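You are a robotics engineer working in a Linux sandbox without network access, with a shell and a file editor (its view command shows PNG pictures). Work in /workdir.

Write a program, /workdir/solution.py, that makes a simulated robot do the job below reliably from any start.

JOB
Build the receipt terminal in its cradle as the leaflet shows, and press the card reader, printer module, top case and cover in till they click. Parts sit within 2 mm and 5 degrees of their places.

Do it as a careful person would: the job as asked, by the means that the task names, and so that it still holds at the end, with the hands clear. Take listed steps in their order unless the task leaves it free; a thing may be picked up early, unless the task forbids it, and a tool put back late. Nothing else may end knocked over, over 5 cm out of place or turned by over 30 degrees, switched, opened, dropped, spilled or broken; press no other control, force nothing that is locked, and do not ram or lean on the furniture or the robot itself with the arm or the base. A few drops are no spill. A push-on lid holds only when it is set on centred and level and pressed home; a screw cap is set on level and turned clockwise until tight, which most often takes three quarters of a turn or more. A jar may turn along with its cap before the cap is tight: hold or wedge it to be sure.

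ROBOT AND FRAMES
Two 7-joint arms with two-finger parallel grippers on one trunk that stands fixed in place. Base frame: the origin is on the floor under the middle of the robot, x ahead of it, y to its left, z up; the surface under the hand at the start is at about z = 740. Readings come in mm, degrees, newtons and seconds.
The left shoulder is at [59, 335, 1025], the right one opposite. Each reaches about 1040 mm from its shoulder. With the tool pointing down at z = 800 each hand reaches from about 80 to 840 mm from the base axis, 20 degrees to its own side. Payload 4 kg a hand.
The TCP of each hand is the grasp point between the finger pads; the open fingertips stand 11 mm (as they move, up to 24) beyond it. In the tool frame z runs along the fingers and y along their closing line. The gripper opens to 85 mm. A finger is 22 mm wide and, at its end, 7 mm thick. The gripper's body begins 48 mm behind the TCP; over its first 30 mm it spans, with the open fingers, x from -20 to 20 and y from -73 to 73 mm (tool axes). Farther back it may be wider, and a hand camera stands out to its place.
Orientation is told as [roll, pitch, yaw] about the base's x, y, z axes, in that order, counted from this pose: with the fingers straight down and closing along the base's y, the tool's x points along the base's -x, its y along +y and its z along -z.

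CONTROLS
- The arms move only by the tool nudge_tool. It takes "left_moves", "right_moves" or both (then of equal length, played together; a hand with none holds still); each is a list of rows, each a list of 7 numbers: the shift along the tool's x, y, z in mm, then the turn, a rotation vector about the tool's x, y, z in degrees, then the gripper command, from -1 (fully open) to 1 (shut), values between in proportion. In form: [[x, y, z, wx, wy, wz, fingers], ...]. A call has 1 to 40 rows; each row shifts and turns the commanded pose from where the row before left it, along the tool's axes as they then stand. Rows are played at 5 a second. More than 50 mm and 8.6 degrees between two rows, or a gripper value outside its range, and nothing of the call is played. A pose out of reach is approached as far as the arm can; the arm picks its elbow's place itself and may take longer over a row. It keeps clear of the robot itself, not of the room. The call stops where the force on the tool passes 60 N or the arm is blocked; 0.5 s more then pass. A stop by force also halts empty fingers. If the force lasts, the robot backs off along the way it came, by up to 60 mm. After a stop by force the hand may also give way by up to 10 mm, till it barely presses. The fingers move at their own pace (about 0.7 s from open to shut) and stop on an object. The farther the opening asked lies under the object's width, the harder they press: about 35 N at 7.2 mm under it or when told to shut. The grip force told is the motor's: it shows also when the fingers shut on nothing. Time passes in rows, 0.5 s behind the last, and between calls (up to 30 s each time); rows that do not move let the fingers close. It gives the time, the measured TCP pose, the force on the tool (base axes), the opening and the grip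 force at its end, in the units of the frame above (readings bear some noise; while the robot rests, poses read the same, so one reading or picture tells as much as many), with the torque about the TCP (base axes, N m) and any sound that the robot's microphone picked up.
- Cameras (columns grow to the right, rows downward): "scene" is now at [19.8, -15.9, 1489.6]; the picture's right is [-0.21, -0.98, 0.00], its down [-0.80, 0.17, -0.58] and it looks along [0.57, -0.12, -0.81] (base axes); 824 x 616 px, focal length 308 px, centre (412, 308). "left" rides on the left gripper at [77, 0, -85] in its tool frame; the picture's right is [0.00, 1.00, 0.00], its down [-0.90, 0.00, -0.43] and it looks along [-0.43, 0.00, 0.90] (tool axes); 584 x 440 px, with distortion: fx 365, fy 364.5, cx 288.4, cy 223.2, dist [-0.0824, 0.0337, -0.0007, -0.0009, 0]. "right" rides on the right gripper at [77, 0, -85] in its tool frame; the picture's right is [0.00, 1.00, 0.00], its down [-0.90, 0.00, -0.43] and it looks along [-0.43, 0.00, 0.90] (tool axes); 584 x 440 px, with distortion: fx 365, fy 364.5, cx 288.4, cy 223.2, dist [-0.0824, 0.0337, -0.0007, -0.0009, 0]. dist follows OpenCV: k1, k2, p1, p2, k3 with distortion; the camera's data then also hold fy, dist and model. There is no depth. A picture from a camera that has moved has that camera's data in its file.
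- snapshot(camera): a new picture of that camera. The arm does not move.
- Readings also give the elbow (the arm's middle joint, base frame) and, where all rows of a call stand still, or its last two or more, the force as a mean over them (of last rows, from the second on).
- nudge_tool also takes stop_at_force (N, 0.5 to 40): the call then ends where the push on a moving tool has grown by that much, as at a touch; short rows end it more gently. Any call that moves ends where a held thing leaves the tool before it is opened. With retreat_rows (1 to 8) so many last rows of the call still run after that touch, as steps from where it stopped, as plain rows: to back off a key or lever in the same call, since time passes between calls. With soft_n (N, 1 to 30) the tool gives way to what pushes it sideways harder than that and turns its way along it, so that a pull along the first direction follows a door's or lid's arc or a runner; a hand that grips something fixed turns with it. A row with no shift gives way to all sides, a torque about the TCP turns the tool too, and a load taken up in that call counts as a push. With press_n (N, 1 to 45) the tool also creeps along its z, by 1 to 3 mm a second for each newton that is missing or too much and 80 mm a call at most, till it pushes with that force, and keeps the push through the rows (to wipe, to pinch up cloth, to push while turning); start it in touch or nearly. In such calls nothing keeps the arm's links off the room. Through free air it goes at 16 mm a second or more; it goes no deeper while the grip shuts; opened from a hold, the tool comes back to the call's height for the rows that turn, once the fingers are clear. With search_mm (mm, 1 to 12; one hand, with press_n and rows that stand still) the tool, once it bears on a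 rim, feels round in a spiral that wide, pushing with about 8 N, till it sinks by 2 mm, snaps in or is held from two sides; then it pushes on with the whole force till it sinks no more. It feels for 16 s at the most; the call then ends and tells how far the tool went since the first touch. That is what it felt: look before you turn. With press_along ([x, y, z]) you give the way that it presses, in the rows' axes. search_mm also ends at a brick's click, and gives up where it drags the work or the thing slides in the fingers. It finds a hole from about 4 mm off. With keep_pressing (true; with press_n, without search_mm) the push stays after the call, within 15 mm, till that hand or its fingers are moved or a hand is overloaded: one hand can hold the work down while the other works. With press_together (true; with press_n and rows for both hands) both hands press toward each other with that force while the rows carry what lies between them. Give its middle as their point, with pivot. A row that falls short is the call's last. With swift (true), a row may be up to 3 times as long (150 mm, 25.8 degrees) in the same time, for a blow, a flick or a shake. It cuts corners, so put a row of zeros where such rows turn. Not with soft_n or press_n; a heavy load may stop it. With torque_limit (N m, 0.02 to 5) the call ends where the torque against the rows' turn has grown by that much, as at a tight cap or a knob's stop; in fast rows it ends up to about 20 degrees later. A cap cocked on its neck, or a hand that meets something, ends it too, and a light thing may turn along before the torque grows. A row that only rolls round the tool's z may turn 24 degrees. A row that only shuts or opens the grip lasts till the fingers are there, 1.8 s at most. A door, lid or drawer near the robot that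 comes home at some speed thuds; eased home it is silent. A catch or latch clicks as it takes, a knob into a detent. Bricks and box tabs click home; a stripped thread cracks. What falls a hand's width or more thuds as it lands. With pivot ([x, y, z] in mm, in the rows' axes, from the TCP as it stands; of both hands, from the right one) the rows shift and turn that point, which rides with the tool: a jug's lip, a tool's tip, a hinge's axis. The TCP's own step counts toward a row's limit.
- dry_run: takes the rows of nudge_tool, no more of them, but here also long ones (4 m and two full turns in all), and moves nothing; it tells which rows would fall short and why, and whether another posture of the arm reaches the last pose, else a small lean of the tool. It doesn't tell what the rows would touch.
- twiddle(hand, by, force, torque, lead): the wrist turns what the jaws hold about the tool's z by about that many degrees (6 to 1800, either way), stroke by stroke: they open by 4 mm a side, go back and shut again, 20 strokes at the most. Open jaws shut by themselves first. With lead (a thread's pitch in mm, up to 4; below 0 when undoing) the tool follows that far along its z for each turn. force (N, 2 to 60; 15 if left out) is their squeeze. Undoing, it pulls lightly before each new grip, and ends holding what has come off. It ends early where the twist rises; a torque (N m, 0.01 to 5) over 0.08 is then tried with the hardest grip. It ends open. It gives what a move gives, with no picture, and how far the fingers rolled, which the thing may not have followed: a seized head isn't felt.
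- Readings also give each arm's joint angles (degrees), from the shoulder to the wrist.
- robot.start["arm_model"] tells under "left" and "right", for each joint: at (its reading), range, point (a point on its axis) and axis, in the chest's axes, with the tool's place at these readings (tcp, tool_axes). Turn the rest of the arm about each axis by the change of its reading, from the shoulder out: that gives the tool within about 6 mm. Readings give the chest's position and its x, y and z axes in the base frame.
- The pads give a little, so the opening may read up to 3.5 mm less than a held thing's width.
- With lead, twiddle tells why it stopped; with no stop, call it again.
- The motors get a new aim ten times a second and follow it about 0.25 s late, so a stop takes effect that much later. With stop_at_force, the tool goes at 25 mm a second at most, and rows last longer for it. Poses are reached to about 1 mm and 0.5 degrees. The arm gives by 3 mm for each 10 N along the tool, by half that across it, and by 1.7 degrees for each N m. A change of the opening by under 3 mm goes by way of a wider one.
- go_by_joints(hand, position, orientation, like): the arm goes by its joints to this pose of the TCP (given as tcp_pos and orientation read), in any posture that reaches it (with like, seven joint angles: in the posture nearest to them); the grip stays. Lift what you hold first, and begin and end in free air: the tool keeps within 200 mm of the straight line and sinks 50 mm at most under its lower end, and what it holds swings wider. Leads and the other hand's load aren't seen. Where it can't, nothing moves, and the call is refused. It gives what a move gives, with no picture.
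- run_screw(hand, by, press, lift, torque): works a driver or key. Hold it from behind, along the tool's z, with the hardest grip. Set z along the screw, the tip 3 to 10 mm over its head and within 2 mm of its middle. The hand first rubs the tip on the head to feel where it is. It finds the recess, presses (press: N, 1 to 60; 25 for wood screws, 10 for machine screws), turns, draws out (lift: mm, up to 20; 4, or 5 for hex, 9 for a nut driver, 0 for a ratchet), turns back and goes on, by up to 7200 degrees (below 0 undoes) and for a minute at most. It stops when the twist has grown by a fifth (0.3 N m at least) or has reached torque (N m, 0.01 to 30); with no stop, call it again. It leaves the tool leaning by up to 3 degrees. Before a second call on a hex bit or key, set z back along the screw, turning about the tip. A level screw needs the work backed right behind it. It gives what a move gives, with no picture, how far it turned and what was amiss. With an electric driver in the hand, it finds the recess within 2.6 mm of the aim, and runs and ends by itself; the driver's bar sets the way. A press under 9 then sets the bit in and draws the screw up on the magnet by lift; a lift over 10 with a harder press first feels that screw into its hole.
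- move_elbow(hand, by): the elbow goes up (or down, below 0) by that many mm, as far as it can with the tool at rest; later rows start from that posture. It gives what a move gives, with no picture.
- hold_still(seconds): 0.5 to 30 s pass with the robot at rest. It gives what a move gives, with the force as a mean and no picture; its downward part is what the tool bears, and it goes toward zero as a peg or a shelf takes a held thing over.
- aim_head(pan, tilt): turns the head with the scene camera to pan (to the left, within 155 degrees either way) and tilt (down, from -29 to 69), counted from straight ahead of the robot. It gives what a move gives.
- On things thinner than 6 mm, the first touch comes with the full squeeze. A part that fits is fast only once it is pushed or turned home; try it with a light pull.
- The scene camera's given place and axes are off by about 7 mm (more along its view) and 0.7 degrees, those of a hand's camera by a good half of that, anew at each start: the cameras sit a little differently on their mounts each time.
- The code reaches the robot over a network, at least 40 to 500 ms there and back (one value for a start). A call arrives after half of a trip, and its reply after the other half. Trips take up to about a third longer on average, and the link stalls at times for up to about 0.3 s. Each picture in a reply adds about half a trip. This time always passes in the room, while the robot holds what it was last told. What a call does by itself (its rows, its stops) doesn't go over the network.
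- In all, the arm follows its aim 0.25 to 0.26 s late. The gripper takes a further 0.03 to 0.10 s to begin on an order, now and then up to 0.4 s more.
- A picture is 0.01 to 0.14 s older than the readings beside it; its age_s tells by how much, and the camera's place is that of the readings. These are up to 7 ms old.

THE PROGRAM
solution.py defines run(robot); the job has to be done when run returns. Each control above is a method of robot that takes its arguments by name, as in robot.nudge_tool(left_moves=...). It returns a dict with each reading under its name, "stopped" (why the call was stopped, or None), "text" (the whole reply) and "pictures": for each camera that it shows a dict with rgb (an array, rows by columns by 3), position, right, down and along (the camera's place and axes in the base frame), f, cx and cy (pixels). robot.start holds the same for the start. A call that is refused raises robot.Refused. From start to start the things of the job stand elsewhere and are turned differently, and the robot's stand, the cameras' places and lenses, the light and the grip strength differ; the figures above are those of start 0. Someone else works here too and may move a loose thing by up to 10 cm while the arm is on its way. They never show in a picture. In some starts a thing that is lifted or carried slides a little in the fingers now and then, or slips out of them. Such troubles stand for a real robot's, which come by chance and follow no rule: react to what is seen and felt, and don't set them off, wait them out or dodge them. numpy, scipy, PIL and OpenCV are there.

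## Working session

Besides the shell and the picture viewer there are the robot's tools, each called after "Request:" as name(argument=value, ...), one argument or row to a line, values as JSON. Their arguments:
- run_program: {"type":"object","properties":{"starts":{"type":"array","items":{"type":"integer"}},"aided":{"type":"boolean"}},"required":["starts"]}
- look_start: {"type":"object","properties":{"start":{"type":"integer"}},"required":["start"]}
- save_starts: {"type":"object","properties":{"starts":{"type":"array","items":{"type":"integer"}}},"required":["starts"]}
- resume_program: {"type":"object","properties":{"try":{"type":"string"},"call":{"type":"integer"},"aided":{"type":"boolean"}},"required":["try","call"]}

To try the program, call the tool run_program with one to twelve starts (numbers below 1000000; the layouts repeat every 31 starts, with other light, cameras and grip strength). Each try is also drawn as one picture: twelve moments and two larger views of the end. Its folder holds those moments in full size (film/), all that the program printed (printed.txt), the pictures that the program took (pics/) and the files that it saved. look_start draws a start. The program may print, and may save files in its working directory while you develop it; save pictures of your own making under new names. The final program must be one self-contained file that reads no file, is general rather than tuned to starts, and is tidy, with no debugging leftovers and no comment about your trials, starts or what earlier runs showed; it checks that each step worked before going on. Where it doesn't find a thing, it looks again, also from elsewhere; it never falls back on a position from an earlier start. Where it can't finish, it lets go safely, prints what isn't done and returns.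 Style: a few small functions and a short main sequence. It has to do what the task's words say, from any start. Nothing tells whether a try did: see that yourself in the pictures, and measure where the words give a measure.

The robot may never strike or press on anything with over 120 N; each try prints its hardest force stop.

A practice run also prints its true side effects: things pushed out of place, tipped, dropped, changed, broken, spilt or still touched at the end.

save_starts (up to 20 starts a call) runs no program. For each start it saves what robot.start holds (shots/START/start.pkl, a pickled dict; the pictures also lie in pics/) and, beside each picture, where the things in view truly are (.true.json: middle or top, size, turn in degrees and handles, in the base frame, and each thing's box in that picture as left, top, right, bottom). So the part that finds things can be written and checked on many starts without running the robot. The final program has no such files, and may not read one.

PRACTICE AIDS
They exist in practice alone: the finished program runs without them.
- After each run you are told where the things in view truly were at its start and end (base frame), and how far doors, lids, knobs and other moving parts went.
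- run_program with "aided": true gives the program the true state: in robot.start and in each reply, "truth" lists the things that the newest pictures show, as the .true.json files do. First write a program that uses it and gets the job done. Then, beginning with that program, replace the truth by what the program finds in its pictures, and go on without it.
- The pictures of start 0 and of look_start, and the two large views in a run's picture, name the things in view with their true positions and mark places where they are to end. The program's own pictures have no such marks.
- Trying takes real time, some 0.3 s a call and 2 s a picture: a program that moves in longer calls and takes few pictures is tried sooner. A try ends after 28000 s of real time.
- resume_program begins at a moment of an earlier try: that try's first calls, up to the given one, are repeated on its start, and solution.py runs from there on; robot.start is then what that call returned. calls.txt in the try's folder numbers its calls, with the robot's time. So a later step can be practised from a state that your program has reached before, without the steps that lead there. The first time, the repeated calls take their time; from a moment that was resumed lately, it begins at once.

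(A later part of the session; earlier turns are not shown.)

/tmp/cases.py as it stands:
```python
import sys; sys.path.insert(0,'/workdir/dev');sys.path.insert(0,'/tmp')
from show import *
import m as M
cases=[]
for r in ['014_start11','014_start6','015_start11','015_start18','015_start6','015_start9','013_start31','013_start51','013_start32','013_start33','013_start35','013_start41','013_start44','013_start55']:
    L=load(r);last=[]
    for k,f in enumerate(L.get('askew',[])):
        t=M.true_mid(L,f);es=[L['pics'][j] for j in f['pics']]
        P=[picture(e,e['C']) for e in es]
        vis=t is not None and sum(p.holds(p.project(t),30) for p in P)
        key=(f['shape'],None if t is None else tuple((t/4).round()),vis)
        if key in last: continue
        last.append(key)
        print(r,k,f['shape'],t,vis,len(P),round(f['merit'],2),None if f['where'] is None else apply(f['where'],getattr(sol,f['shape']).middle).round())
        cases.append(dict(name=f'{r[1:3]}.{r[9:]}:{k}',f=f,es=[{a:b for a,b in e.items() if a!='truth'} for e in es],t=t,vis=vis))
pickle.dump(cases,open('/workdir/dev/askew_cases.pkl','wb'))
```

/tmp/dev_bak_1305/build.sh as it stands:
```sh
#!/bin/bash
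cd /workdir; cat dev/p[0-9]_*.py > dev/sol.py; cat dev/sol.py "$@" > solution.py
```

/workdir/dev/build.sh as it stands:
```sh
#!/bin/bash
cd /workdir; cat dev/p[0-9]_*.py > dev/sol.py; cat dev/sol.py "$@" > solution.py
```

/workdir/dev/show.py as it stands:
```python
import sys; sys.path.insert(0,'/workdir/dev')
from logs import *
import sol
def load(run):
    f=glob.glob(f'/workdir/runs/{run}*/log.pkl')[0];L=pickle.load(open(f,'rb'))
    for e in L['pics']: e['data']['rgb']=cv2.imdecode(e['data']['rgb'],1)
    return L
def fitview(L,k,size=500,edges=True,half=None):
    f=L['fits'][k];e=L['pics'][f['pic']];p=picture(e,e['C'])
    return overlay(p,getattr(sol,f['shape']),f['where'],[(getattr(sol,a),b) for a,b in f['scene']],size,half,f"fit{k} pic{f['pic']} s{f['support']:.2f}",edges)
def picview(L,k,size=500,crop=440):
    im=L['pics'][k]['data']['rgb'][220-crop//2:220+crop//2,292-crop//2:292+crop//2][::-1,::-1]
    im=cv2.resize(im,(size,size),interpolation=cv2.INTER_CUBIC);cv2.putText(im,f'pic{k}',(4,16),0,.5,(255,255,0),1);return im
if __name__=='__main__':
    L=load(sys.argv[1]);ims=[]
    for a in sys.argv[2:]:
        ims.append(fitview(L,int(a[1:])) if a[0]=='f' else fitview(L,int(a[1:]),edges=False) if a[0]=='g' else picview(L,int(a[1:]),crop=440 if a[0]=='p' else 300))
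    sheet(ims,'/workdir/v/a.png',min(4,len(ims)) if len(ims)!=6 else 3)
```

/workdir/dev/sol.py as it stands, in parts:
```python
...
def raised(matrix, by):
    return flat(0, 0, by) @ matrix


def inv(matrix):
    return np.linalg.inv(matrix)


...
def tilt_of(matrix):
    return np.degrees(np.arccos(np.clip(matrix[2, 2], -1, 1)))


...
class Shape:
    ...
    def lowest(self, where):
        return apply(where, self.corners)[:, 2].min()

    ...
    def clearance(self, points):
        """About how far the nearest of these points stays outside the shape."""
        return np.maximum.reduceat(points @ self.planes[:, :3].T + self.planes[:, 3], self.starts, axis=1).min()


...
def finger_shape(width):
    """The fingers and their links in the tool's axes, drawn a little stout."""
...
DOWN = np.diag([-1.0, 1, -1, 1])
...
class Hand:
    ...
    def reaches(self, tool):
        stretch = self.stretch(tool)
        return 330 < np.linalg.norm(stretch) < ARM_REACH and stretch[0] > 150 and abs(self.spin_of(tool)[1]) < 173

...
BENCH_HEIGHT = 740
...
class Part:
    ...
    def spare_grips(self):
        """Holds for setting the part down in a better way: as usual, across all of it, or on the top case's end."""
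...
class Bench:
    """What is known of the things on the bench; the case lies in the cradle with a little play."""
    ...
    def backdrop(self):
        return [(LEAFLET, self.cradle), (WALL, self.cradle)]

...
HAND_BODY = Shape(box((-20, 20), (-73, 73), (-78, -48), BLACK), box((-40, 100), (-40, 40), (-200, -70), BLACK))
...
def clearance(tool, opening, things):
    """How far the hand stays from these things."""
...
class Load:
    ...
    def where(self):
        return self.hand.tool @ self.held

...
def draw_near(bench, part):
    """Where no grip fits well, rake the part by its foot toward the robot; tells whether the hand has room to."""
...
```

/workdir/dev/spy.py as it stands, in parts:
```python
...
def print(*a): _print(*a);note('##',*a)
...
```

```bash
cd /workdir; cat dev/p5_work.py
```

```text
# ---------------------------------------------------------------- the parts

@dataclass(frozen=True)
class Grip:
    """A hold on a part, in the part's axes."""
    tips: tuple                  # where the fingertips are
    axis: int                    # the axis along which they close
    width: float
    lean: float = 24             # how far the hand may lean about that axis
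    cost: float = 0
    up: tuple = field(default=(0, 0, 1), compare=False)

    def tool(self, flip, lean):
        """The tool's pose; flip (1 or -1) tells which way round the hand stands."""
        tips, closing = np.eye(4), flip * np.eye(3)[self.axis]
        tips[:3] = np.c_[np.cross(closing, self.up), closing, self.up, self.tips]
        leant = pose((0, 0, 11 * abs(np.sin(np.radians(lean)))), (0, lean, 0))
        return tips @ leant @ DOWN @ flat(0, 0, -tip_reach(self.width - 1))


@dataclass(eq=False)
class Part:
    """A part of the terminal and how it goes in."""
    name: str
    shape: Shape
    seat: tuple                  # its x and z in the case
    entry: float                 # the height over the seat at which it meets its neighbours
    grips: list                  # the holds for which the case has room
    press: tuple = None          # for a part that clicks, the x, z and opening at which the fingertips can press it
    turns: tuple = (0,)          # the ways round that it may sit
    slant: float = 0             # how far behind the seat it has to come in
    landing: np.ndarray = field(default_factory=pose)    # where it is let go, seen from the seat
    rest: float = 0              # how high over the bench it is laid out
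    where: np.ndarray = None
    seated: bool = False
    doubts: int = 0              # how often it has been left in the case in vain
    missed: list = field(default_factory=list)           # the grips that have come to nothing

    def lies_flat(self):
        height = self.where[2, 3] - BENCH_HEIGHT
        return tilt_of(self.where) < 0.01 and min(abs(height), abs(height - self.rest)) < 0.01

    def clicks_in_grip(self):
        """Whether it is pressed home while still held; the card reader is let go first."""
        return bool(self.press) and self.shape is not READER

    def spare_grips(self):
        """Holds for setting the part down in a better way: as usual, across all of it, or on the top case's end."""
        shape, vertical = self.shape, self.where[2, :3]
        if tilt_of(self.where) < 75:
            yield from (*self.grips, *(replace(grip, lean=48, cost=grip.cost + 30) for grip in self.grips))
        if shape is TOP_CASE:
            yield from (Grip((62.5, 0, 6), 0, 14, 45, 20), Grip((68, 0, 11), 0, 3, 45, 20, (0, 0, -1)))
            return
        waist = (*shape.middle[:2], shape.solids[0][0][:, 2].mean())
        for axis in np.flatnonzero((shape.size < 80) & (np.abs(vertical) < 0.75)):
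            up = unit(vertical * (np.arange(3) != axis))
            length = max(np.diag(shape.size)[np.arange(3) != axis], key=np.linalg.norm)
            for shift, depth in itertools.product((0, -0.3, 0.3), (6, 2.7)):
                tips = (shape.middle if axis == 2 else waist) + shift * length - depth * up
                yield Grip(tuple(np.round(2 * tips) / 2), axis, shape.size[axis], 45, 12 + 24 * abs(shift) - depth, up)


def parts_list():
    """The parts in the leaflet's order."""
    nose_up = pose((13.6, 0, 0), (0, 12, 0)) @ flat(-14, 0, 0)
    return [
        Part("card reader", READER, (-77.8, 11), 5, [Grip((0, 0, 3.5), 0, 28, 9)], press=(0, 9.7, 0), landing=nose_up),
        Part("battery", BATTERY, (-16, 11), 7, [Grip((-7, 0, 7.5), 1, 38, 21)]),
        Part("main board", BOARD, (-36, 30), 6, [Grip((0, 0, -4), 1, 56), Grip((0, 0, -0.7), 1, 56, 6, 5)], rest=14),
        Part("printer module", PRINTER, (69.5, 11), 24, [Grip((1.5, 0, 23), 1, 71)], press=(1.5, 32, 58)),
        Part("keypad", KEYPAD, (-68, 35.5), 8, [Grip((0, 0, 5.5), 0, 51.4, 12)]),
        Part("display", DISPLAY, (-3, 35.5), 8, [Grip((0, 0, -0.7), 1, 76, 6)], turns=(0, 180)),
        Part("top case", TOP_CASE, (-35.5, 30), 18, [Grip((-7, 0, 18), 1, 78, 18)], press=(6.5, 16.2, 0)),
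        Part("paper roll", ROLL, (78, 15.4), 26, [Grip((0, 0, 20), 1, 57), Grip((6.5, 0, 26), 1, 57, 24, 60)],
             turns=(0, 180), landing=flat(0, 0, 7.1)),
        Part("cover", COVER, (69.5, 30), 24, [Grip((0, 0, 26), 1, 32), Grip((0, 0, 26), 0, 12, 24, 15)],
             press=(0, 35, 0), slant=1.4)]


class Bench:
    """What is known of the things on the bench; the case lies in the cradle with a little play."""

    def __init__(self, robot):
        self.hands, self.parts = [Hand(robot, "left"), Hand(robot, "right")], parts_list()
        self.cradle, self.case, self.fixtures, self.shaken = None, None, [], False

    def scene(self, without=None):
        things = [(BENCH, self.cradle), (NEST, self.cradle), (CASE, self.case), *self.fixtures]
        things += [(part.shape, part.where) for part in self.parts]
        return [(shape, where) for shape, where in things if shape is not without and where is not None]

    def backdrop(self):
        return [(LEAFLET, self.cradle), (WALL, self.cradle)]

    def seats(self, part):
        return [self.case @ flat(part.seat[0], 0, part.seat[1], turn) for turn in part.turns]

    def carry_height(self, part):
        return max(apply(where, shape.corners)[:, 2].max() for shape, where in self.scene(part.shape)) + 22

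    def clicks(self):
        """The clicks heard beyond those of the seated parts; below 0, one of these has come loose."""
        return sum(hand.clicks for hand in self.hands) - sum(part.seated for part in self.parts if part.press)

    def nearest_hand(self, point):
        return min(self.hands, key=lambda hand: np.linalg.norm(point - hand.shoulder))

    def travel(self, hand, target):
        """Take the hand across the bench, with the other one out of the way and keeping off the leaflet."""
        self.hands[hand is self.hands[0]].park()
        limit = 700 if self.cradle is None else self.cradle[0, 3] + 130
        far = gap(hand.aim, target)[1] > 20 or abs(hand.aim[1, 3] - target[1, 3]) > 80
        hand.move(*(flat(limit - tool[0, 3], 0, 0) @ tool for tool in (hand.aim, target) if far and tool[0, 3] > limit),
                  target)

    def views(self, hand, point, rolls, distance=220):
        """Pictures of the point from the sides that these angles of the last joint give, as far as there is room."""
        pictures, hand.opening = [], 85
        for roll in rolls:
            tool = hand.viewpoint(point, distance, roll)
            if clearance(tool, 85, self.backdrop()) > 15:
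                self.travel(hand, tool)
                pictures.append(hand.look())
        return pictures


# ---------------------------------------------------------------- surveying

def survey(bench):
    """Pictures of the whole bench from both hands."""
    pictures = []
    for hand in bench.hands:
        hand.opening = 85
        for x, y in ((420, 340), (650, 330), (650, 110), (420, 110)):
            bench.travel(hand, tool_pose((x, y * hand.sign, 1005), 15 * hand.sign * (y > 200)))
            pictures.append((hand, hand.look()))
    return pictures


def calibrate_hand(bench, hand):
    """Look at the cradle from all round, to learn where it is and how the camera sits on the hand."""
    views = ((150, 260, -60), (100, 190, 60), (40, 260, 60), (-20, 190, -60), (-80, 260, -60), (-140, 190, 60))
    for _ in range(3):
        pictures = [picture for roll, distance, x in views
                    for picture in bench.views(hand, apply(bench.cradle, (x, 0, 20)), [roll], distance)]
        hand.correction, bench.cradle, miss = calibrate(pictures, bench.cradle)
        note("calibrated", hand.side, six(hand.correction), six(bench.cradle), round(miss, 2))
        if miss < 0.5:
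            return
    raise Stuck(f"the {hand.side} camera's pictures of the cradle do not agree")


def open_ground(bench, part, ruled_out=()):
    """A test for the places where the part could be: round the cradle, off the leaflets, and not in another thing."""
    others = [other.where for other in bench.parts if not (other is part or other.where is None or other.seated)]

    def allowed(where):
        x, y, _ = apply(inv(bench.cradle) @ where, part.shape.middle)
        in_cradle = abs(x) < 118 and abs(y) < 52 and part.shape.lowest(where) < BENCH_HEIGHT + 5
        in_leaflet = x > 195 and (abs(y) < 205 or y < -370)
        return (abs(y) < 500 and not in_cradle and not in_leaflet
                and all(gap(where, other)[0] > 25 for other in (*others, *ruled_out)))

    return allowed


def spot_part(bench, part, pictures, ruled_out=()):
    """Pick the part out in pictures of the whole bench; a faint likeness counts only once it has gone missing."""
    heights = {BENCH_HEIGHT, BENCH_HEIGHT + part.rest}
    where, merit = detect(pictures, part.shape, heights, bench.scene(part.shape), open_ground(bench, part, ruled_out))
    note("spotted", part.name, where is not None and six(where), round(merit, 2))
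    if merit > (0.2 if ruled_out else 0.5):
        part.where = where


def get_bearings(bench):
    """Find the cradle, calibrate both cameras on it and find the parts."""
    for hand in bench.hands:
        hand.unwind()
    for _ in range(2):
        views = survey(bench)
        where, merit = detect([picture for _, picture in views], CRADLE, [BENCH_HEIGHT], TABLE)
        if merit > 0.5:
            break
    else:
        raise Stuck("the cradle is not to be seen")
    bench.cradle = where
    for hand in bench.hands[::-1]:
        calibrate_hand(bench, hand)
    bench.case = bench.cradle
    for hand, picture in views:
        picture.pose = picture.reported @ hand.correction
    pictures = [picture for _, picture in views]
    for part in sorted(bench.parts, key=lambda part: part.shape is PRINTER):
        spot_part(bench, part, pictures)
    bench.fixtures = [(BOARD_REST, part.where) for part in bench.parts if part.rest and part.where is not None]
    where, merit = detect(pictures, ROLL_REST, [BENCH_HEIGHT], bench.scene())
    note("roll rest", six(inv(bench.cradle) @ where), round(merit, 2))
    bench.fixtures += [(ROLL_REST, where)] * int(merit > 0.6)


def level_pose(part, where):
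    """The nearest pose in which the part lies flat on the bench or on its rest."""
    x, y, z = apply(where, part.shape.middle) - part.shape.middle * (0, 0, 1)
    level = flat(x, y, min((BENCH_HEIGHT, BENCH_HEIGHT + part.rest), key=lambda height: abs(height - z)), yaw_of(where))
    return level @ flat(*-part.shape.middle[:2], 0)


def examine(bench, part, enough, again=True):
    """Look for the part from close by, round where it is thought to be; tells if its merit there is enough."""
    shape, scene = part.shape, bench.scene(part.shape)
    point = apply(level_pose(part, part.where), shape.middle)
    hand = bench.nearest_hand(point)
    pictures = bench.views(hand, point, (20, 140)) or bench.views(hand, point, (175,), 300)
    if not pictures:
        return False
    where, merit = measure(pictures, shape, both_ways(level_pose(part, part.where)), scene, (4, 4, 0, 0, 0, 4))
    where, merit = best_of([(where, merit), measure(pictures, shape, both_ways(where)[1:], scene, 2 * ON_PLANE)])
    note("close", part.name, six(where), round(merit, 2))
    if merit < 0.62 or not part.lies_flat():
        pictures += bench.views(hand, point, (80, -100), 290)
        seat = raised(bench.seats(part)[0], 1.5)
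        where, merit = detect_askew(pictures, shape, scene + bench.backdrop(), open_ground(bench, part), seat)
        note("askew", part.name, six(where), round(merit, 2))
        level, level_merit = measure(pictures, shape, both_ways(level_pose(part, where)), scene, 2 * ON_PLANE)
        note("level", six(level), round(level_merit, 2))
        where, merit = best_of([(where, merit), (level, level_merit + 0.04)])
    if again and merit > 0.35 and np.linalg.norm((apply(where, shape.middle) - point)[:2]) > 60:
        part.where = where
        return examine(bench, part, enough, False)
    if merit < enough:
        return False
    spin = np.degrees(np.arctan2(where[2, 0], where[2, 2])) * (shape is ROLL)
    part.where = moved(shape, where, np.array((0, 0, 0, 0, spin, 0)))
    return True


def locate(bench, part):
    """Measure where the part lies; if it is not where it was, look for it all over the bench and in the case."""
    ruled_out = []
    for attempt in range(5):
        if part.where is not None:
            if examine(bench, part, 0.52 - 0.025 * attempt):
                return
            ruled_out.append(part.where)
        if attempt in (1, 3):
            part.where = bench.cradle @ flat(55 * (attempt - 2), 0, 30)
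        else:
            spot_part(bench, part, [picture for _, picture in survey(bench)], ruled_out)
    raise Stuck(f"the {part.name} is not to be seen")


# ---------------------------------------------------------------- planning

HAND_BODY = Shape(box((-20, 20), (-73, 73), (-78, -48), BLACK), box((-40, 100), (-40, 40), (-200, -70), BLACK))


@dataclass
class Plan:
    """One hand takes a part with this grip (tool is its pose in the part's axes) and brings it to the goal."""
    cost: float
    hand: Hand
    grip: Grip
    tool: np.ndarray
    goal: np.ndarray
    seats: bool


def clearance(tool, opening, things):
    """How far the hand stays from these things."""
    fingers, room = finger_shape(opening), np.inf
    points = np.vstack([fingers.corners, fingers.points[::3], HAND_BODY.points[::4]])
    span = 110 + 2 * tilt_of(tool @ DOWN)
    for shape, where in things:
        seen = inv(where) @ tool
        if np.linalg.norm(seen[:3, 3] - shape.middle) < span + np.linalg.norm(shape.size) / 2:
            room = min(room, shape.clearance(apply(seen, points)), fingers.clearance(apply(inv(seen), shape.points)))
    return room


def awkwardness(bench, hand, width, tool, lift, things=()):
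    """The cost of holding a part with the tool at this pose, among these things; inf where the hand cannot."""
    above, lean = raised(tool, lift), max(tilt_of(tool @ DOWN) - 25, 0)
    if lean > 30 or finger_shape(width).lowest(tool) < BENCH_HEIGHT - 3 or HAND_BODY.lowest(tool) < BENCH_HEIGHT + 10:
        return np.inf
    opening = min(width + 6, 85)
    if not (hand.reaches(tool) and hand.reaches(above)) or clearance(tool, opening, bench.backdrop()) < 6:
        return np.inf
    stretch, roll = np.linalg.norm(hand.stretch(above)), abs(hand.spin_of(tool)[1]) + 1.5 * lean
    room, across = clearance(tool, opening, things), -hand.sign * tool[1, 3]
    return (3 * max(5 - room, 0) ** 2 + max(stretch - 690, 0) / 3 + max(roll - 155, 0) / 2 + max(across - 120, 0) / 4
            + lean / 2)


def best_plan(bench, part, start, grips, goals, seats):
    """The best way to take the part in one of these grips from start to one of the goals, given as (pose, cost)."""
    best = Plan(np.inf, None, None, None, None, seats)
    height, things = bench.carry_height(part), bench.scene(part.shape)[1:]
    for share, grip, hand, flip in itertools.product(sorted(range(-6, 7), key=abs), grips, bench.hands, (1, -1)):
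        tool = grip.tool(flip, share * grip.lean / 6)
        cost = grip.cost + 3 * abs(share) + 10 * part.missed.count(grip) ** 2
        if cost + min(extra for _, extra in goals) < best.cost:
            cost += awkwardness(bench, hand, grip.width, start @ tool, height - part.shape.lowest(start), things)
        for goal, extra in goals:
            if cost + extra < best.cost:
                end, near = (goal @ part.landing, ()) if seats else (goal, things)
                extra += awkwardness(bench, hand, grip.width, end @ tool, height - part.shape.lowest(end), near)
                best = min(best, Plan(cost + extra, hand, grip, tool, goal, seats), key=lambda plan: plan.cost)
    return best


def seating_plan(bench, part, start):
    return best_plan(bench, part, start, part.grips, [(seat, 0) for seat in bench.seats(part)], True)


def shove_plan(bench, point, heading, length, things):
    """The best way to set the shut fingertips down behind a point and go so far past it: cost, hand, pose, shift."""
    hand, way, options = bench.nearest_hand(point), bearing(heading), []
    for back, turn, *lean in itertools.product((20, 34), (0, 180), range(-30, 31, 15), range(0, -50, -9), [0]):
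        tool = tool_pose(point - back * way, heading + turn, lean) @ flat(0, 0, -tip_reach(0))
        tool = raised(tool, point[2] - finger_shape(0).lowest(tool))
        cost = awkwardness(bench, hand, 0, tool, 55, things) + tilt_of(tool @ DOWN) / 4 + back / 10
        options.append((cost, hand, tool, (back + length) * way))
    return min(options, key=lambda option: option[0])


def free_places(bench, part):
    """The part at every heading on the roomiest spot in front of the cradle.

    A part that leans may be set down as it is; an overturned one also on a side, or on an edge to fall on its feet.
    """
    outlines = np.vstack([apply(where, shape.points)[:, :2] for shape, where in bench.scene(part.shape)[1:]])

    def merit(point):
        room = np.linalg.norm(outlines - point[:2], axis=1).min()
        return min(room - np.linalg.norm(part.shape.high[:2]), 45) - abs(point[1]) / 10 + point[0] / 50

    spot = max((apply(bench.cradle, (x, y, 0)) for x in range(-250, -160, 20) for y in range(-300, 301, 20)), key=merit)
    turns = [UPRIGHT, tilt_of(part.where) * unit(np.cross(part.where[2, :3], (0, 0, 1)))][:2 - part.lies_flat()]
    if tilt_of(part.where) > 40:
        turns += [*OVERTURNED, *(share * np.array(turn) for turn in OVERTURNED[1:] for share in (0.55, 0.78))]
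    return [flat(*spot, yaw) @ part.shape.laid(turn) for turn in turns for yaw in range(0, 360, 30)]


def choose_plan(bench, part):
    """Straight into the case if that goes well; else first to a spot from which it does."""
    plans = [seating_plan(bench, part, part.where)] if part.lies_flat() else []
    if not plans or plans[0].cost > 25:
        places = [(place, 25 + tilt_of(place) if tilt_of(place) > 1 else 10 + seating_plan(bench, part, place).cost)
                  for place in free_places(bench, part)]
        plans.append(best_plan(bench, part, part.where, part.spare_grips(), places, False))
    return min(plans, key=lambda plan: plan.cost)
```

```bash
cd /workdir; cat dev/p6_handle.py; cat dev/t_cover.py
```

```text
# ---------------------------------------------------------------- handling

class Load:
    """A part in a hand; held is its pose in the tool's axes."""

    def __init__(self, bench, part, plan):
        self.bench, self.part, self.hand, self.grip = bench, part, plan.hand, plan.grip
        pictures, scene = [self.hand.look()], bench.scene(part.shape)
        self.check_width()
        spread = 1.5 * ON_PLANE if part.lies_flat() else 3 * FREE
        where, support = fit(pictures, part.shape, part.where, scene, spread)
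        if support < 0.38 or gap(where, part.where)[0] > 2.7 * spread[0]:
            raise Trouble(f"the {part.name} does not lie in the fingers as it should")
        self.held = self.taken = inv(self.hand.tool) @ where
        self.markings = Markings(pictures[0], part.shape, where)
        self.bias = inv(fit(pictures, part.shape, where, scene, FREE)[0]) @ where

    def check_width(self):
        if not self.hand.holds_something() or abs(self.hand.width - self.grip.width) > 4:
            raise Trouble(f"the {self.part.name} is not in the fingers")

    def where(self):
        return self.hand.tool @ self.held

    def tool_for(self, where):
        return where @ inv(self.held)

    def credit(self, picture, where, support):
        """How credible this pose is, by its edges and markings; a part does not slide upward."""
        rise = where[2, 3] - (self.hand.tool @ self.taken)[2, 3]
        return support + self.markings.match(picture, where) - 0.06 * max(rise - 1, 0)

    def recheck(self):
        """Look whether the part has slid in the fingers; tells whether it can be made out."""
        picture, shape, scene = self.hand.look(), self.part.shape, self.bench.scene(self.part.shape)
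        where = self.where()
        fits = [fit([picture], shape, where, scene, spread) for spread in (FREE, (4, 4, 4, 6, 6, 2))]
        seen, support = max(((seen @ self.bias, support) for seen, support in fits),
                            key=lambda result: self.credit(picture, *result))
        note("in hand", six(inv(where) @ seen), round(support, 2))
        if support < 0.35:
            return False
        shift, turn = gap(seen, where)
        slid = where[2, 3] - seen[2, 3] > 1.2 or shift > 2.6 or turn > 3.2
        fits = [fit([picture], shape, start, scene, 0.7 * ON_PLANE) for start in (where, seen)[:1 + slid]]
        self.held = inv(self.hand.tool) @ max(fits, key=lambda result: self.credit(picture, *result))[0]
        note("   held", six(inv(where) @ self.where()), np.round([self.credit(picture, *result) for result in fits], 2))
        return True

    def carry(self, goal, stop, spare=0):
        """Lift the part over the other things and bring it down to this height over the goal; tells if it touches."""
        shape, height = self.part.shape, self.bench.carry_height(self.part) + spare
        self.hand.move(raised(self.hand.aim, max(height - shape.lowest(self.where()), 0)), step=15)
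        self.bench.travel(self.hand, self.tool_for(raised(goal, max(height - shape.lowest(goal), stop))))
        self.check_width()
        return self.hand.creep(self.tool_for(raised(goal, stop)), force=4, step=4)

    def release(self, away):
        """Open the fingers as far as there is room, so that they catch on nothing, and leave in this direction."""
        hand, things = self.hand, self.bench.scene(self.part.shape)[1:]
        self.part.where, hand.load = self.where(), None
        play = max((6, 3.5), key=lambda play: min(clearance(hand.tool, round(hand.width + play), things), 1))
        hand.grip(hand.width + play)
        hand.move(pose(45 * np.array(away)) @ hand.aim, step=8)


def pick(bench, part, plan):
    """Look at the part from straight above, go down on it with care and take it."""
    hand, grip, shape, scene = plan.hand, plan.grip, part.shape, bench.scene(part.shape)
    lift = bench.carry_height(part) - shape.lowest(part.where) + min(tilt_of(part.where), 30)
    hand.opening = min(grip.width + 24, 85)
    part.missed.append(grip)
    bench.travel(hand, raised(part.where @ plan.tool, lift))
    spread, spare = (3 * ON_PLANE, 6) if part.lies_flat() else (0.7 * FREE, 25)
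    where, support = fit([hand.look()], shape, part.where, scene, spread)
    if support < 0.4:
        raise Trouble(f"the {part.name} is not where it was")
    part.where, grasp = where, where @ plan.tool
    play = max((10, 7, 4), key=lambda play: min(clearance(grasp, grip.width + play, scene[1:]), play / 2 - 3))
    hand.opening = min(grip.width + play, 85)
    start = where @ pose(np.multiply(grip.up, ((shape.corners - grip.tips) @ grip.up).max() + spare)) @ plan.tool
    hand.move(start, step=20)
    if play < 10:
        hand.trim(start, 0.6)
    if hand.creep(grasp, 6) and hand.tool[2, 3] > grasp[2, 3] + 2.5:
        raise Trouble(f"the fingers met something at the {part.name}")
    hand.trim(grasp, 0.9)
    hand.grip(grip.width - 7.5)
    hand.load = Load(bench, part, plan)
    part.missed.clear()
    return hand.load


def put_down(load, place, spare=0):
    """Set the part down on the bench; spare is extra room under it on the way."""
    spare += min(tilt_of(load.where()) + tilt_of(place), 90) / 3
    load.carry(place, 14 + spare, spare)
    if load.recheck():
        load.hand.creep(load.tool_for(raised(place, 10)), force=3, step=3)
    load.hand.creep(load.tool_for(raised(place, -5)), force=2, step=1.5)
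    load.release(-load.hand.tool[:3, 2])
    load.part.where = level_pose(load.part, load.part.where)


def shove(bench, hand, tool, shift, force):
    """Set the shut fingertips down at this pose and push along the shift, with this force at most."""
    hand.opening = 0
    bench.travel(hand, raised(tool, 55))
    if not hand.creep(tool, force=4, step=3):
        hand.creep(pose(shift) @ tool, force, step=1.5)
    hand.move(pose(-3 * unit(shift)) @ hand.aim, raised(pose(-3 * unit(shift)) @ hand.aim, 55), step=10)


def draw_near(bench, part):
    """Where no grip fits well, rake the part by its foot toward the robot; tells whether the hand has room to."""
    points, fixed = apply(part.where, part.shape.points), [(CRADLE, bench.cradle), *bench.fixtures]
    things, options, lowest = bench.scene(part.shape)[1:] + bench.backdrop(), [], part.shape.lowest(part.where)
    foot = np.r_[points[points[:, 2] < lowest + 8, :2].mean(0), lowest + 2]
    for heading in range(90, 271, 15):
        way = bearing(heading)
        stages = np.outer((25, 50, 75), way)
        passed = [(shape, pose(-stage) @ where) for shape, where in fixed for stage in stages]
        behind = foot + way * np.min((points - foot) @ way)
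        cost, hand, tool, shift = shove_plan(bench, behind, heading, 55, bench.scene()[1:] + passed)
        if cost < 100 and NEST.clearance(apply(inv(bench.cradle), foot + stages)) > 0:
            room = [min(shape.clearance(apply(inv(where), points + stage)) for shape, where in things)
                    for stage in stages]
            cost += np.linalg.norm(foot + 60 * way - hand.shoulder) / 2 - 4 * np.clip(room, -3, 12).sum()
            options.append((cost, hand, tool, shift))
    if options:
        _, hand, tool, shift = min(options, key=lambda option: option[0])
        note("## shove", round(_), shift.round(), lean_of(tool).round(), len(options))
        shove(bench, hand, tool, shift, force=18)
        part.where, part.missed = pose(60 * unit(shift)) @ part.where, []
    return bool(options)


def lower_in(load, seat):
    """Lower the part to its landing; where it catches, line it up anew, and then try a little to each side."""
    hand, part = load.hand, load.part
    aim, limit = (1, 2.5) if part.clicks_in_grip() else (-2.5, 1.8)
    caught = load.carry(seat @ part.landing, part.entry + 5)
    rings = [r * bearing(angle + 45 * (r - 1)) for r in (1, 2) for angle in (180, 0, 90, 270)]
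    for shift in [(0, 0, 0), (0, 0, 0), *rings]:
        if caught:
            hand.move(raised(hand.tool, 3), step=5)
        load.check_width()
        if not load.recheck():
            raise Trouble(f"the {part.name} cannot be made out in the fingers")
        landing = pose(shift) @ seat @ part.landing
        height = load.where()[2, 3] - landing[2, 3] - 0.5 if caught else part.entry + 2
        if height > part.entry + 8:
            break
        hand.trim(load.tool_for(flat(part.slant * min(height / 16, 1), 0, height) @ landing), 0.45)
        hand.creep(load.tool_for(raised(landing, aim)), force=4, step=1)
        caught = load.where()[2, 3] - landing[2, 3] > limit
        note("lowered", part.name, np.round(shift[:2], 1), six(inv(seat @ part.landing) @ load.where()), load.bench.clicks() > 0)
        if load.bench.clicks() > 0 or hand.holds_something() and not caught:
            return
    raise Trouble(f"the {part.name} catches on its way in")


def push_till_click(bench, hand, clicks):
    for depth in (6, 14):
        if bench.clicks() < clicks:
            hand.push(depth)
            note("pushed", six(hand.tool), bench.clicks() >= clicks)


def seat_part(load, seat):
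    lower_in(load, seat)
    if load.part.clicks_in_grip():
        push_till_click(load.bench, load.hand, 1)
    if load.part.shape is ROLL:
        load.hand.trim(load.tool_for(raised(seat @ load.part.landing, 2)), 0.45)
    load.release((0, 0, 1))


def press_home(bench, part, plan):
    """Press on the part with the fingertips until it clicks."""
    hand, clicks = plan.hand, bench.clicks() + 1
    x, z, hand.opening = part.press
    touch = plan.goal @ pose((x, 0, z), turn_of(plan.tool)) @ flat(0, 0, -tip_reach(hand.opening))
    bench.travel(hand, raised(touch, 45))
    hand.move(raised(touch, 24), step=10)
    hand.trim(raised(touch, 24), 0.9)
    hand.creep(raised(touch, -3), force=3, step=1.5)
    note("fingertips", six(inv(touch) @ hand.tool), bench.clicks() >= clicks)
    if hand.tool[2, 3] < touch[2, 3] + 9:
        push_till_click(bench, hand, clicks)
    hand.move(raised(hand.aim, 45), step=10)


def nearest_seat(bench, part):
    return min(bench.seats(part), key=lambda seat: gap(seat, part.where)[1])


def near_seat(bench, part, above=0, aside=2):
    """Whether the part lies in its place, or up to so much over or beside it."""
    offset = inv(nearest_seat(bench, part)) @ part.where
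    x, y, z = apply(offset, part.shape.middle) - part.shape.middle
    return np.hypot(x, y) < aside and -2 < z < 2 + above and np.linalg.norm(turn_of(offset)) < 4 + 2 * above


def centre_roll(bench, part):
    """The roll has play along its axis: close the fingertips to its length round the top of its place."""
    seat, grip = bench.seats(part)[0], part.grips[1]
    plan = best_plan(bench, part, seat, [grip], [(seat, 0)], False)
    hand, tool = plan.hand, seat @ plan.tool
    note("## centre", round(plan.cost), plan.grip, lean_of(tool))
    hand.opening = grip.width + 11
    bench.travel(hand, raised(tool, 45))
    hand.move(raised(tool, 8), step=10)
    hand.trim(raised(tool, 8), 0.45)
    hand.creep(tool, force=3, step=1)
    hand.grip(grip.width - 0.5)
    hand.trim(tool, 0.45)
    hand.grip(grip.width + 8)
    hand.move(raised(hand.aim, 45), step=10)


def look_into_case(bench, hand, point):
    """Pictures of this point of the case, which is measured anew; an end that rides on the cradle is nudged back in."""
    pictures, scene = bench.views(hand, point, (20, 140), 230), bench.scene(CASE)
    case, support = fit(pictures, CASE, bench.case, scene, 0.6 * ON_PLANE)
    tilted, better = fit(pictures, CASE, raised(bench.cradle, 2), scene, (2, 2, 4, 2.5, 2, 1))
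    if support < min(better - 0.14, 0.65) and tilted[2, 3] > BENCH_HEIGHT + 3:
        end = np.sign(tilted[2, 0])
        for x, y, heading in ((105 * end, 0, 90 + 90 * end), (85 * end, 43, -90), (85 * end, -43, 90)):
            cost, *stroke = shove_plan(bench, apply(bench.cradle, (x, y, 23.5)), heading, -7, scene[1:])
            if cost < 150:
                shove(bench, *stroke, force=6)
        raise Trouble("the case had ridden up on the cradle")
    if support > 0.4 and gap(case, bench.cradle)[0] < 2.5:
        bench.case = case
    return pictures


def inspect(bench, hand, part):
    """Tell whether the part sits in its place."""
    part.where = nearest_seat(bench, part)
    pictures = look_into_case(bench, hand, apply(part.where, (0, 0, part.shape.top)))
    seat = nearest_seat(bench, part)
    part.where, support = fit(pictures, part.shape, seat, bench.scene(part.shape), 1.5 * FREE)
    note("inspect", part.name, six(inv(seat) @ part.where), round(support, 2), "case", six(inv(bench.cradle) @ bench.case))
    return support > 0.4 and near_seat(bench, part)


def free_hands(bench):
    """Leave both hands empty and above the things; what one still carries is set down on a free spot."""
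    for hand in bench.hands:
        hand.settle()
        load, hand.aim = hand.load, hand.tool
        if load and hand.holds_something():
            spare = 0 if abs(hand.width - load.grip.width) < 2 and load.recheck() else 50
            place = min(free_places(bench, load.part), key=lambda place: gap(place, load.where())[1] / 10
                        + awkwardness(bench, hand, load.grip.width, load.tool_for(place), 60))
            put_down(load, place, spare)
        elif load:
            load.part.where, hand.load = load.where(), None
        if hand.holds_something():
            hand.grip(hand.width + 10)
        if hand.aim[2, 3] < 840:
            hand.move(raised(hand.aim, 850 - hand.aim[2, 3]), step=10)


def confirm_last(bench, hand):
    """After a mishap, see that the case and the loose part put in last still sit, and put them back if not."""
    bench.shaken, last = False, next((part for part in bench.parts[::-1] if part.seated), None)
    if last is None or last.press:
        look_into_case(bench, hand, apply(bench.case, (0, 0, 20)))
    elif not inspect(bench, hand, last):
        last.seated = False
        install(bench, last)


def refasten(bench):
    """If a catch has been heard to let go, see to the parts that have clicked before until it takes again."""
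    for part in [part for part in bench.parts[::-1] if part.seated and part.press]:
        if bench.clicks() < 0:
            plan = seating_plan(bench, part, nearest_seat(bench, part))
            if inspect(bench, plan.hand, part):
                press_home(bench, part, plan)
            else:
                part.seated = False
                install(bench, part)
    if bench.clicks() < 0:
        raise Trouble("a part has come loose and does not click again")


def attempt(bench, part):
    """One try at getting the part from where it is to its place, or to a spot from which that will go."""
    refasten(bench)
    locate(bench, part)
    margins = (4, 2.8) if part.press else (0, 4.5) if part.shape is ROLL else ()
    if part.doubts < 2 + (part.shape is ROLL) and near_seat(bench, part, *margins) or part.press and bench.clicks() > 0:
        plan = seating_plan(bench, part, nearest_seat(bench, part))
        note("## in place", part.name)
    else:
        plan, part.doubts = choose_plan(bench, part), 0
        cramped = plan.cost + 120 * len(part.missed) > 260 and part.shape.lowest(part.where) < BENCH_HEIGHT + 3
        if (cramped or plan.cost == np.inf) and draw_near(bench, part):
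            return False
        if plan.cost == np.inf:
            raise Stuck(f"the {part.name} is out of reach")
        note("## plan", part.name, plan.hand.side, round(plan.cost), "Grip", np.round(plan.grip.tips, 1), plan.grip.axis, lean_of(part.where @ plan.tool).round(), lean_of(plan.goal @ plan.tool).round(), "seat" if plan.seats else six(plan.goal))
        if plan.seats and bench.shaken:
            confirm_last(bench, plan.hand)
        load = pick(bench, part, plan)
        if not plan.seats:
            put_down(load, plan.goal)
            return False
        seat_part(load, plan.goal)
    part.doubts += 1
    if part.press and bench.clicks() < 1:
        press_home(bench, part, plan)
    in_place = inspect(bench, plan.hand, part)
    for _ in range(2):
        if part.shape is ROLL and near_seat(bench, part, *margins) and not near_seat(bench, part, aside=1.4):
            centre_roll(bench, part)
            in_place = inspect(bench, plan.hand, part)
    if not (bench.clicks() > 0 if part.press else in_place):
        raise Trouble(f"the {part.name} does not sit in its place")
    return True


def install(bench, part):
    """Get the part into its place, starting afresh after each thing that goes wrong."""
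    for count in range(16):
        try:
            if count:
                free_hands(bench)
            part.seated = attempt(bench, part)
        except Trouble as trouble:
            print(f"Starting again: {trouble}.")
            bench.shaken = True
        if part.seated:
            return
    raise Stuck(f"the {part.name} did not go in")


def run(robot):
    bench = Bench(robot)
    try:
        get_bearings(bench)
        for part in bench.parts:
            install(bench, part)
        print("The terminal is built.")
    except Exception as trouble:
        note(traceback.format_exc())
        print(f"Stopped: {trouble}. Not done: {', '.join(part.name for part in bench.parts if not part.seated)}.")
    try:
        free_hands(bench)
        for hand in bench.hands:
            hand.park()
    except (Trouble, robot.Refused) as trouble:
        print(f"The hands are not parked: {trouble}.")
import sys; sys.path.insert(0,'/workdir/dev')
from show import *
from sol import *
import pickle,importlib.util
from multiprocessing import Pool
sol.note=lambda *a:None;sol.shove=lambda *a,**k:None
class R: start=pickle.load(open(sorted(glob.glob('/workdir/shots/*/start.pkl'))[0],'rb'))
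rng=np.random.default_rng(0);h=Hand(R,'left');worst=0
def rnd():
    a=rng.uniform(0,7);return tool_pose(rng.uniform((400,0,800),(700,300,900)),rng.uniform(0,360),rng.uniform(0,56)*np.array([np.cos(a),np.sin(a),0]))
for _ in range(400):
    h.aim=rnd();worst=max(worst,np.linalg.norm(np.array(h.rows_to([rnd()],40))[:,3:6],axis=1).max())
print('worst row turn',round(worst,2))
N={id(v):k for k,v in vars(sol).items() if isinstance(v,Shape)}
def job(run):
    L=pickle.load(open(f'/workdir/runs/{run}/log.pkl','rb'));out=[]
    for k,f in enumerate(L['askew']):
        if f['merit']<.55: continue
        sc=dict(f['scene']);sc[f['shape']]=f['where'];b=Bench(R);b.cradle,b.case=sc['NEST'],sc['CASE'];b.fixtures=[(getattr(sol,n),sc[n]) for n in ('BOARD_REST','ROLL_REST') if n in sc]
        for p in b.parts: p.where=sc[N[id(p.shape)]]
        p=next(p for p in b.parts if N[id(p.shape)]==f['shape'])
        if p.shape is ROLL: continue
        t=time.time();P=choose_plan(b,p)
        if P.cost>110 or P.grip.lean==48: out.append(f"{run} {k} {p.name} {(inv(b.cradle)@p.where)[:3,3].round()} tilt {tilt_of(p.where):.0f} cost {P.cost:.0f} {P.grip and (np.round(P.grip.tips).tolist(),int(P.grip.axis),P.grip.lean)} {P.grip and lean_of(p.where@P.tool).round()} {time.time()-t:.0f}s")
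    return out
if __name__=='__main__':
    for o in Pool(2).map(job,[g.split('/')[-2] for g in sorted(glob.glob(f'/workdir/runs/{sys.argv[1]}*/log.pkl'))]): print('\n'.join(o))
```

```bash
cd /workdir; cat > dev/t_why.py <<'E'
import sys; sys.path.insert(0,'/workdir/dev')
from show import *
from sol import *
import pickle,collections
sol.note=lambda *a:None;sol.shove=lambda *a,**k:None
class R: start=pickle.load(open(sorted(glob.glob('/workdir/shots/*/start.pkl'))[0],'rb'))
N={id(v):k for k,v in vars(sol).items() if isinstance(v,Shape)}
for run,k in (('044_start145',12),('044_start148',11)):
    L=pickle.load(open(f'/workdir/runs/{run}/log.pkl','rb'));f=L['askew'][k]
    sc=dict(f['scene']);sc[f['shape']]=f['where'];b=Bench(R);b.cradle,b.case=sc['NEST'],sc['CASE'];b.fixtures=[(getattr(sol,n),sc[n]) for n in ('BOARD_REST','ROLL_REST') if n in sc]
    for p in b.parts: p.where=sc[N[id(p.shape)]]
    p=next(p for p in b.parts if N[id(p.shape)]==f['shape'])
    print(run,p.name,b.cradle[:3,3].round(),(inv(b.cradle)@p.where).round(2))
    for grip in p.spare_grips():
        c=collections.Counter()
        for share,hand,flip in itertools.product(range(-6,7),b.hands,(1,-1)):
            tool=p.where@grip.tool(flip,share*grip.lean/6);above=raised(tool,70)
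            t=tilt_of(tool@DOWN)
            why='lean' if t>55 else 'floor' if finger_shape(grip.width).lowest(tool)<BENCH_HEIGHT-3 or HAND_BODY.lowest(tool)<BENCH_HEIGHT+10 else 'reach' if not(hand.reaches(tool) and hand.reaches(above)) else 'backdrop' if clearance(tool,min(grip.width+6,85),b.backdrop())<6 else 'ok'
            c[why]+=1
        print(np.round(grip.tips),grip.axis,grip.lean,dict(c))
    print('draw_near',draw_near(b,p))
E
bash dev/build.sh dev/spy.py; OMP_NUM_THREADS=1 python dev/t_why.py
```

```text
044_start145 cover [645. -40. 740.] [[  0.73  -0.23   0.64 106.01]
 [  0.18   0.97   0.15  29.37]
 [ -0.66   0.     0.76  22.98]
 [  0.     0.     0.     1.  ]]
[ 0  0 26] 1 24 {'reach': 40, 'lean': 12}
[ 0  0 26] 0 24 {'reach': 52}
[ 0  0 26] 1 48 {'reach': 32, 'lean': 20}
[ 0  0 26] 0 48 {'lean': 8, 'reach': 44}
[ 0. -0.  6.] 0 45 {'lean': 8, 'reach': 44}
[ 0. -0. 10.] 0 45 {'lean': 8, 'reach': 44}
[  0. -26.   6.] 0 45 {'lean': 8, 'reach': 44}
[  0. -26.  10.] 0 45 {'lean': 8, 'reach': 44}
[ 0. 26.  6.] 0 45 {'lean': 8, 'reach': 44}
[ 0. 26. 10.] 0 45 {'lean': 8, 'reach': 44}
draw_near False
044_start148 cover [645. -40. 740.] [[  0.73  -0.31   0.61 103.49]
 [  0.24   0.95   0.2   55.78]
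 [ -0.65  -0.     0.76  23.18]
 [  0.     0.     0.     1.  ]]
[ 0  0 26] 1 24 {'reach': 40, 'lean': 12}
[ 0  0 26] 0 24 {'reach': 52}
[ 0  0 26] 1 48 {'reach': 32, 'lean': 20}
[ 0  0 26] 0 48 {'lean': 8, 'reach': 44}
[0. 0. 6.] 0 45 {'lean': 8, 'reach': 44}
[ 0.  0. 10.] 0 45 {'lean': 8, 'reach': 44}
[  0. -26.   6.] 0 45 {'lean': 8, 'reach': 44}
[  0. -26.  10.] 0 45 {'lean': 8, 'reach': 44}
[ 0. 26.  6.] 0 45 {'lean': 8, 'reach': 44}
[ 0. 26. 10.] 0 45 {'lean': 8, 'reach': 44}
draw_near True
```

```bash
cd /workdir; sed -i 's/replace(grip, lean=48, cost/replace(grip, lean=66, cost/' dev/p5_work.py; sed -i 's/lean==48/lean==66/' dev/t_cover.py; bash dev/build.sh dev/spy.py; time OMP_NUM_THREADS=1 python dev/t_cover.py 044; cat dev/upset.py dev/cases.py
```

```text
worst row turn 8.29
044_start143 0 card reader [-72.   2.  15.] tilt 8 cost 179 ([-0.0, -0.0, 2.0], 0, 45) [-23.  -5.   0.] 4s
044_start143 1 card reader [-71.   2.  15.] tilt 8 cost 165 ([-0.0, -0.0, 2.0], 0, 45) [-23.  -5.   0.] 3s
044_start144 0 card reader [-60. -11.  32.] tilt 148 cost 164 ([-2.0, 0.0, 8.0], 1, 45) [  0. -16.   0.] 5s
044_start145 0 card reader [-76.  -4.  30.] tilt 156 cost 181 ([-0.0, 11.0, 8.0], 0, 45) [28. 26. -0.] 4s
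044_start145 12 cover [106.  29.  23.] tilt 41 cost 114 ([0, 0, 26], 1, 66) [  6. -24.   0.] 1s
044_start146 0 card reader [-39.  11.  28.] tilt 179 cost 193 ([-0.0, -12.0, 8.0], 0, 45) [ 32. -19.   0.] 4s
044_start147 2 main board [-33.  64.  16.] tilt 35 cost inf None None 0s
044_start148 0 card reader [-79.  -8.  29.] tilt 152 cost 267 ([-0.0, -2.0, 8.0], 0, 45) [  8. -44.   0.] 3s
044_start148 2 battery [-8. -8. 39.] tilt 122 cost 112 ([0.0, -9.0, 10.0], 0, 45) [22. -5.  0.] 4s
044_start148 10 cover [112.  -0.  24.] tilt 41 cost 114 ([0, 0, 26], 1, 66) [ -0. -25.   0.] 4s
044_start148 11 cover [103.  56.  23.] tilt 40 cost 114 ([0, 0, 26], 1, 66) [  8. -24.   0.] 1s


# ======== development: put one part in a bad pose on purpose, then install that part only
def upset(bench,name,turn,spot,stop=0):
    part=next(p for p in bench.parts if p.name==name)
    for _ in range(4):
        try:
            free_hands(bench);locate(bench,part)
            if spot is None:
                base=free_places(bench,part)[0][:3,3]
                goals=[(flat(base[0],base[1],740,yaw)@part.shape.laid(turn),0) for yaw in range(0,360,30)]
            else: goals=[(bench.cradle@flat(*spot,0)@part.shape.laid(turn)@pose(part.shape.middle,(0,0,a))@pose(-part.shape.middle),0) for a in (0,180)]
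            grips=[Grip(g.tips,g.axis,g.width,54) for g in part.grips]+list(part.spare_grips())
            if name=='top case': grips=[Grip((62.5,0,6),0,14,50)]
            plan=best_plan(bench,part,part.where,grips,[(raised(g,stop),c) for g,c in goals],False)
            note('## UPSET',name,plan.cost,plan.grip)
            load=pick(bench,part,plan);load.carry(plan.goal,20,40);load.hand.creep(load.tool_for(raised(plan.goal,-3)),force=2,step=2)
            load.hand.grip(load.hand.width+8);load.hand.load=None;W=load.where();part.where=level_pose(part,W)
            load.hand.move(pose(-60*load.hand.tool[:3,2])@load.hand.aim,step=8);load.hand.move(raised(load.hand.aim,100));part.where=raised(part.where,5)
            if name=='top case':
                m=apply(W,part.shape.middle);u=unit(W[:3,2]*(1,1,0));m[2]=800
                c,*s=shove_plan(bench,m-22*u,np.degrees(np.arctan2(u[1],u[0])),40,[]);shove(bench,*s,force=8)
                part.where=pose(55*u)@part.where
                if LOOK: bench.views(s[0],apply(part.where,(0,0,10)),(140,50,-40,-130),170);examine(bench,part,.5);raise Stuck('enough')
            return part
        except Trouble as t: print(t)
_get=get_bearings;_install=install;ONLY=[]
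def get_bearings(bench):
    _get(bench)
    for case in CASES:
        part=upset(bench,*case);bench.shaken=True;_install(bench,part)
def install(bench,part): pass
LOOK=0;CASES=[('main board',(46,0,0),(0,-58),12)]
real	1m4.583s
user	1m41.831s
sys	0m8.511s
```

```bash
cd /workdir; echo "LOOK=0;CASES=[('cover',(0,36,0),(126,10),6)]" > dev/cases.py; sed -i 's/g.width,54)/g.width,66)/' dev/upset.py; bash dev/build.sh dev/spy.py dev/upset.py dev/cases.py
```

```text
(no output)
```

Request:
run_program(
  starts=[145,148,144],
  aided=true,
)

```text
start 145: the program ran to its end; ended at 140 s after 81 calls; force stops 0; side effects: none; picture: runs/045_start145/film.png
truly, at the start (base frame, mm): green battery middle [634.0, 87.0, 749.0], turned -68.0 degrees; main board middle [618.0, 208.0, 757.0], turned -117.0 degrees; keypad middle [438.0, -58.0, 746.0], turned 174.0 degrees; display middle [549.0, -170.0, 745.0], turned -62.0 degrees; small paper roll middle [451.0, 24.0, 755.0], turned 61.0 degrees; card reader middle [758.0, 323.0, 745.0], turned -21.0 degrees; terminal printer module middle [768.0, 119.0, 756.0], turned 146.0 degrees; top case middle [585.0, -303.0, 756.0], turned 83.0 degrees; printer cover middle [767.0, -162.0, 757.0], turned -88.0 degrees; board rest middle [618.0, 208.0, 747.0], turned -29.0 degrees; bottom case middle [645.0, -40.0, 765.0], turned -90.0 degrees; roll rest middle [750.0, 230.0, 744.0], turned 0.0 degrees
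truly, at the end (base frame, mm): green battery middle [634.0, 87.0, 749.0], turned -68.0 degrees; main board middle [618.0, 208.0, 757.0], turned -117.0 degrees; keypad middle [438.0, -58.0, 746.0], turned 174.0 degrees; display middle [549.0, -170.0, 745.0], turned -62.0 degrees; small paper roll middle [451.0, 24.0, 755.0], turned 61.0 degrees; card reader middle [758.0, 323.0, 745.0], turned -21.0 degrees; terminal printer module middle [768.0, 119.0, 756.0], turned 146.0 degrees; top case middle [585.0, -303.0, 756.0], turned 83.0 degrees; printer cover middle [767.0, -162.0, 757.0], turned -88.0 degrees; module nest middle [605.0, -575.0, 750.0], turned -86.0 degrees; bare printer module middle [728.0, -620.0, 756.0], turned 82.0 degrees
Stopped: 'NoneType' object has no attribute 'width'. Not done: card reader, battery, main board, printer module, keypad, display, top case, paper roll, cover.

start 148: the program ran to its end; ended at 148 s after 80 calls; force stops 0; side effects: none; picture: runs/045_start148/film.png
truly, at the start (base frame, mm): green battery middle [757.0, -157.0, 749.0], turned 21.0 degrees; main board middle [505.0, 100.0, 757.0], turned -57.0 degrees; keypad middle [485.0, -159.0, 746.0], turned 86.0 degrees; display middle [656.0, -150.0, 745.0], turned -69.0 degrees; small paper roll middle [641.0, 82.0, 755.0], turned 145.0 degrees; card reader middle [478.0, -78.0, 745.0], turned -155.0 degrees; terminal printer module middle [697.0, 317.0, 756.0], turned 149.0 degrees; top case middle [604.0, -298.0, 756.0], turned 53.0 degrees; printer cover middle [741.0, -298.0, 757.0], turned 94.0 degrees; roll rest middle [750.0, 230.0, 744.0], turned 0.0 degrees; bottom case middle [645.0, -40.0, 765.0], turned -90.0 degrees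; module nest middle [605.0, -575.0, 750.0], turned -86.0 degrees
truly, at the end (base frame, mm): green battery middle [757.0, -157.0, 749.0], turned 21.0 degrees; main board middle [505.0, 100.0, 757.0], turned -57.0 degrees; keypad middle [485.0, -159.0, 746.0], turned 86.0 degrees; display middle [656.0, -150.0, 745.0], turned -69.0 degrees; small paper roll middle [641.0, 82.0, 755.0], turned 145.0 degrees; card reader middle [478.0, -78.0, 745.0], turned -155.0 degrees; terminal printer module middle [697.0, 317.0, 756.0], turned 149.0 degrees; top case middle [604.0, -298.0, 756.0], turned 53.0 degrees; printer cover middle [741.0, -298.0, 757.0], turned 94.0 degrees; module nest middle [605.0, -575.0, 750.0], turned -86.0 degrees; bare printer module middle [728.0, -620.0, 756.0], turned 82.0 degrees
Stopped: 'NoneType' object has no attribute 'width'. Not done: card reader, battery, main board, printer module, keypad, display, top case, paper roll, cover.

start 144: the program ran to its end; ended at 148 s after 77 calls; force stops 0; side effects: none; picture: runs/045_start144/film.png
truly, at the start (base frame, mm): green battery middle [597.0, 308.0, 749.0], turned -73.0 degrees; main board middle [581.0, 132.0, 757.0], turned -73.0 degrees; keypad middle [569.0, -129.0, 746.0], turned 173.0 degrees; display middle [709.0, -132.0, 745.0], turned -100.0 degrees; small paper roll middle [696.0, 356.0, 755.0], turned 36.0 degrees; card reader middle [531.0, -16.0, 745.0], turned 99.0 degrees; terminal printer module middle [708.0, 215.0, 756.0], turned 171.0 degrees; top case middle [631.0, -305.0, 756.0], turned -79.0 degrees; printer cover middle [806.0, -156.0, 757.0], turned -79.0 degrees; bottom case middle [695.0, 10.0, 765.0], turned -90.0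 degrees
truly, at the end (base frame, mm): green battery middle [597.0, 308.0, 749.0], turned -73.0 degrees; main board middle [581.0, 132.0, 757.0], turned -73.0 degrees; keypad middle [569.0, -129.0, 746.0], turned 173.0 degrees; display middle [709.0, -132.0, 745.0], turned -100.0 degrees; small paper roll middle [696.0, 356.0, 755.0], turned 36.0 degrees; card reader middle [531.0, -16.0, 745.0], turned 99.0 degrees; terminal printer module middle [708.0, 215.0, 756.0], turned 171.0 degrees; top case middle [631.0, -305.0, 756.0], turned -79.0 degrees; printer cover middle [806.0, -156.0, 757.0], turned -79.0 degrees; module nest middle [655.0, -525.0, 750.0], turned -86.0 degrees
Stopped: 'NoneType' object has no attribute 'width'. Not done: card reader, battery, main board, printer module, keypad, display, top case, paper roll, cover.
```

```bash
cd /workdir; echo "LOOK=0;CASES=[('cover',(0,14,0),(124,6),16)]" > dev/cases.py; sed -i 's/g.width,66)/g.width,48)/' dev/upset.py; bash dev/build.sh dev/spy.py dev/upset.py dev/cases.py
```

```text
(no output)
```

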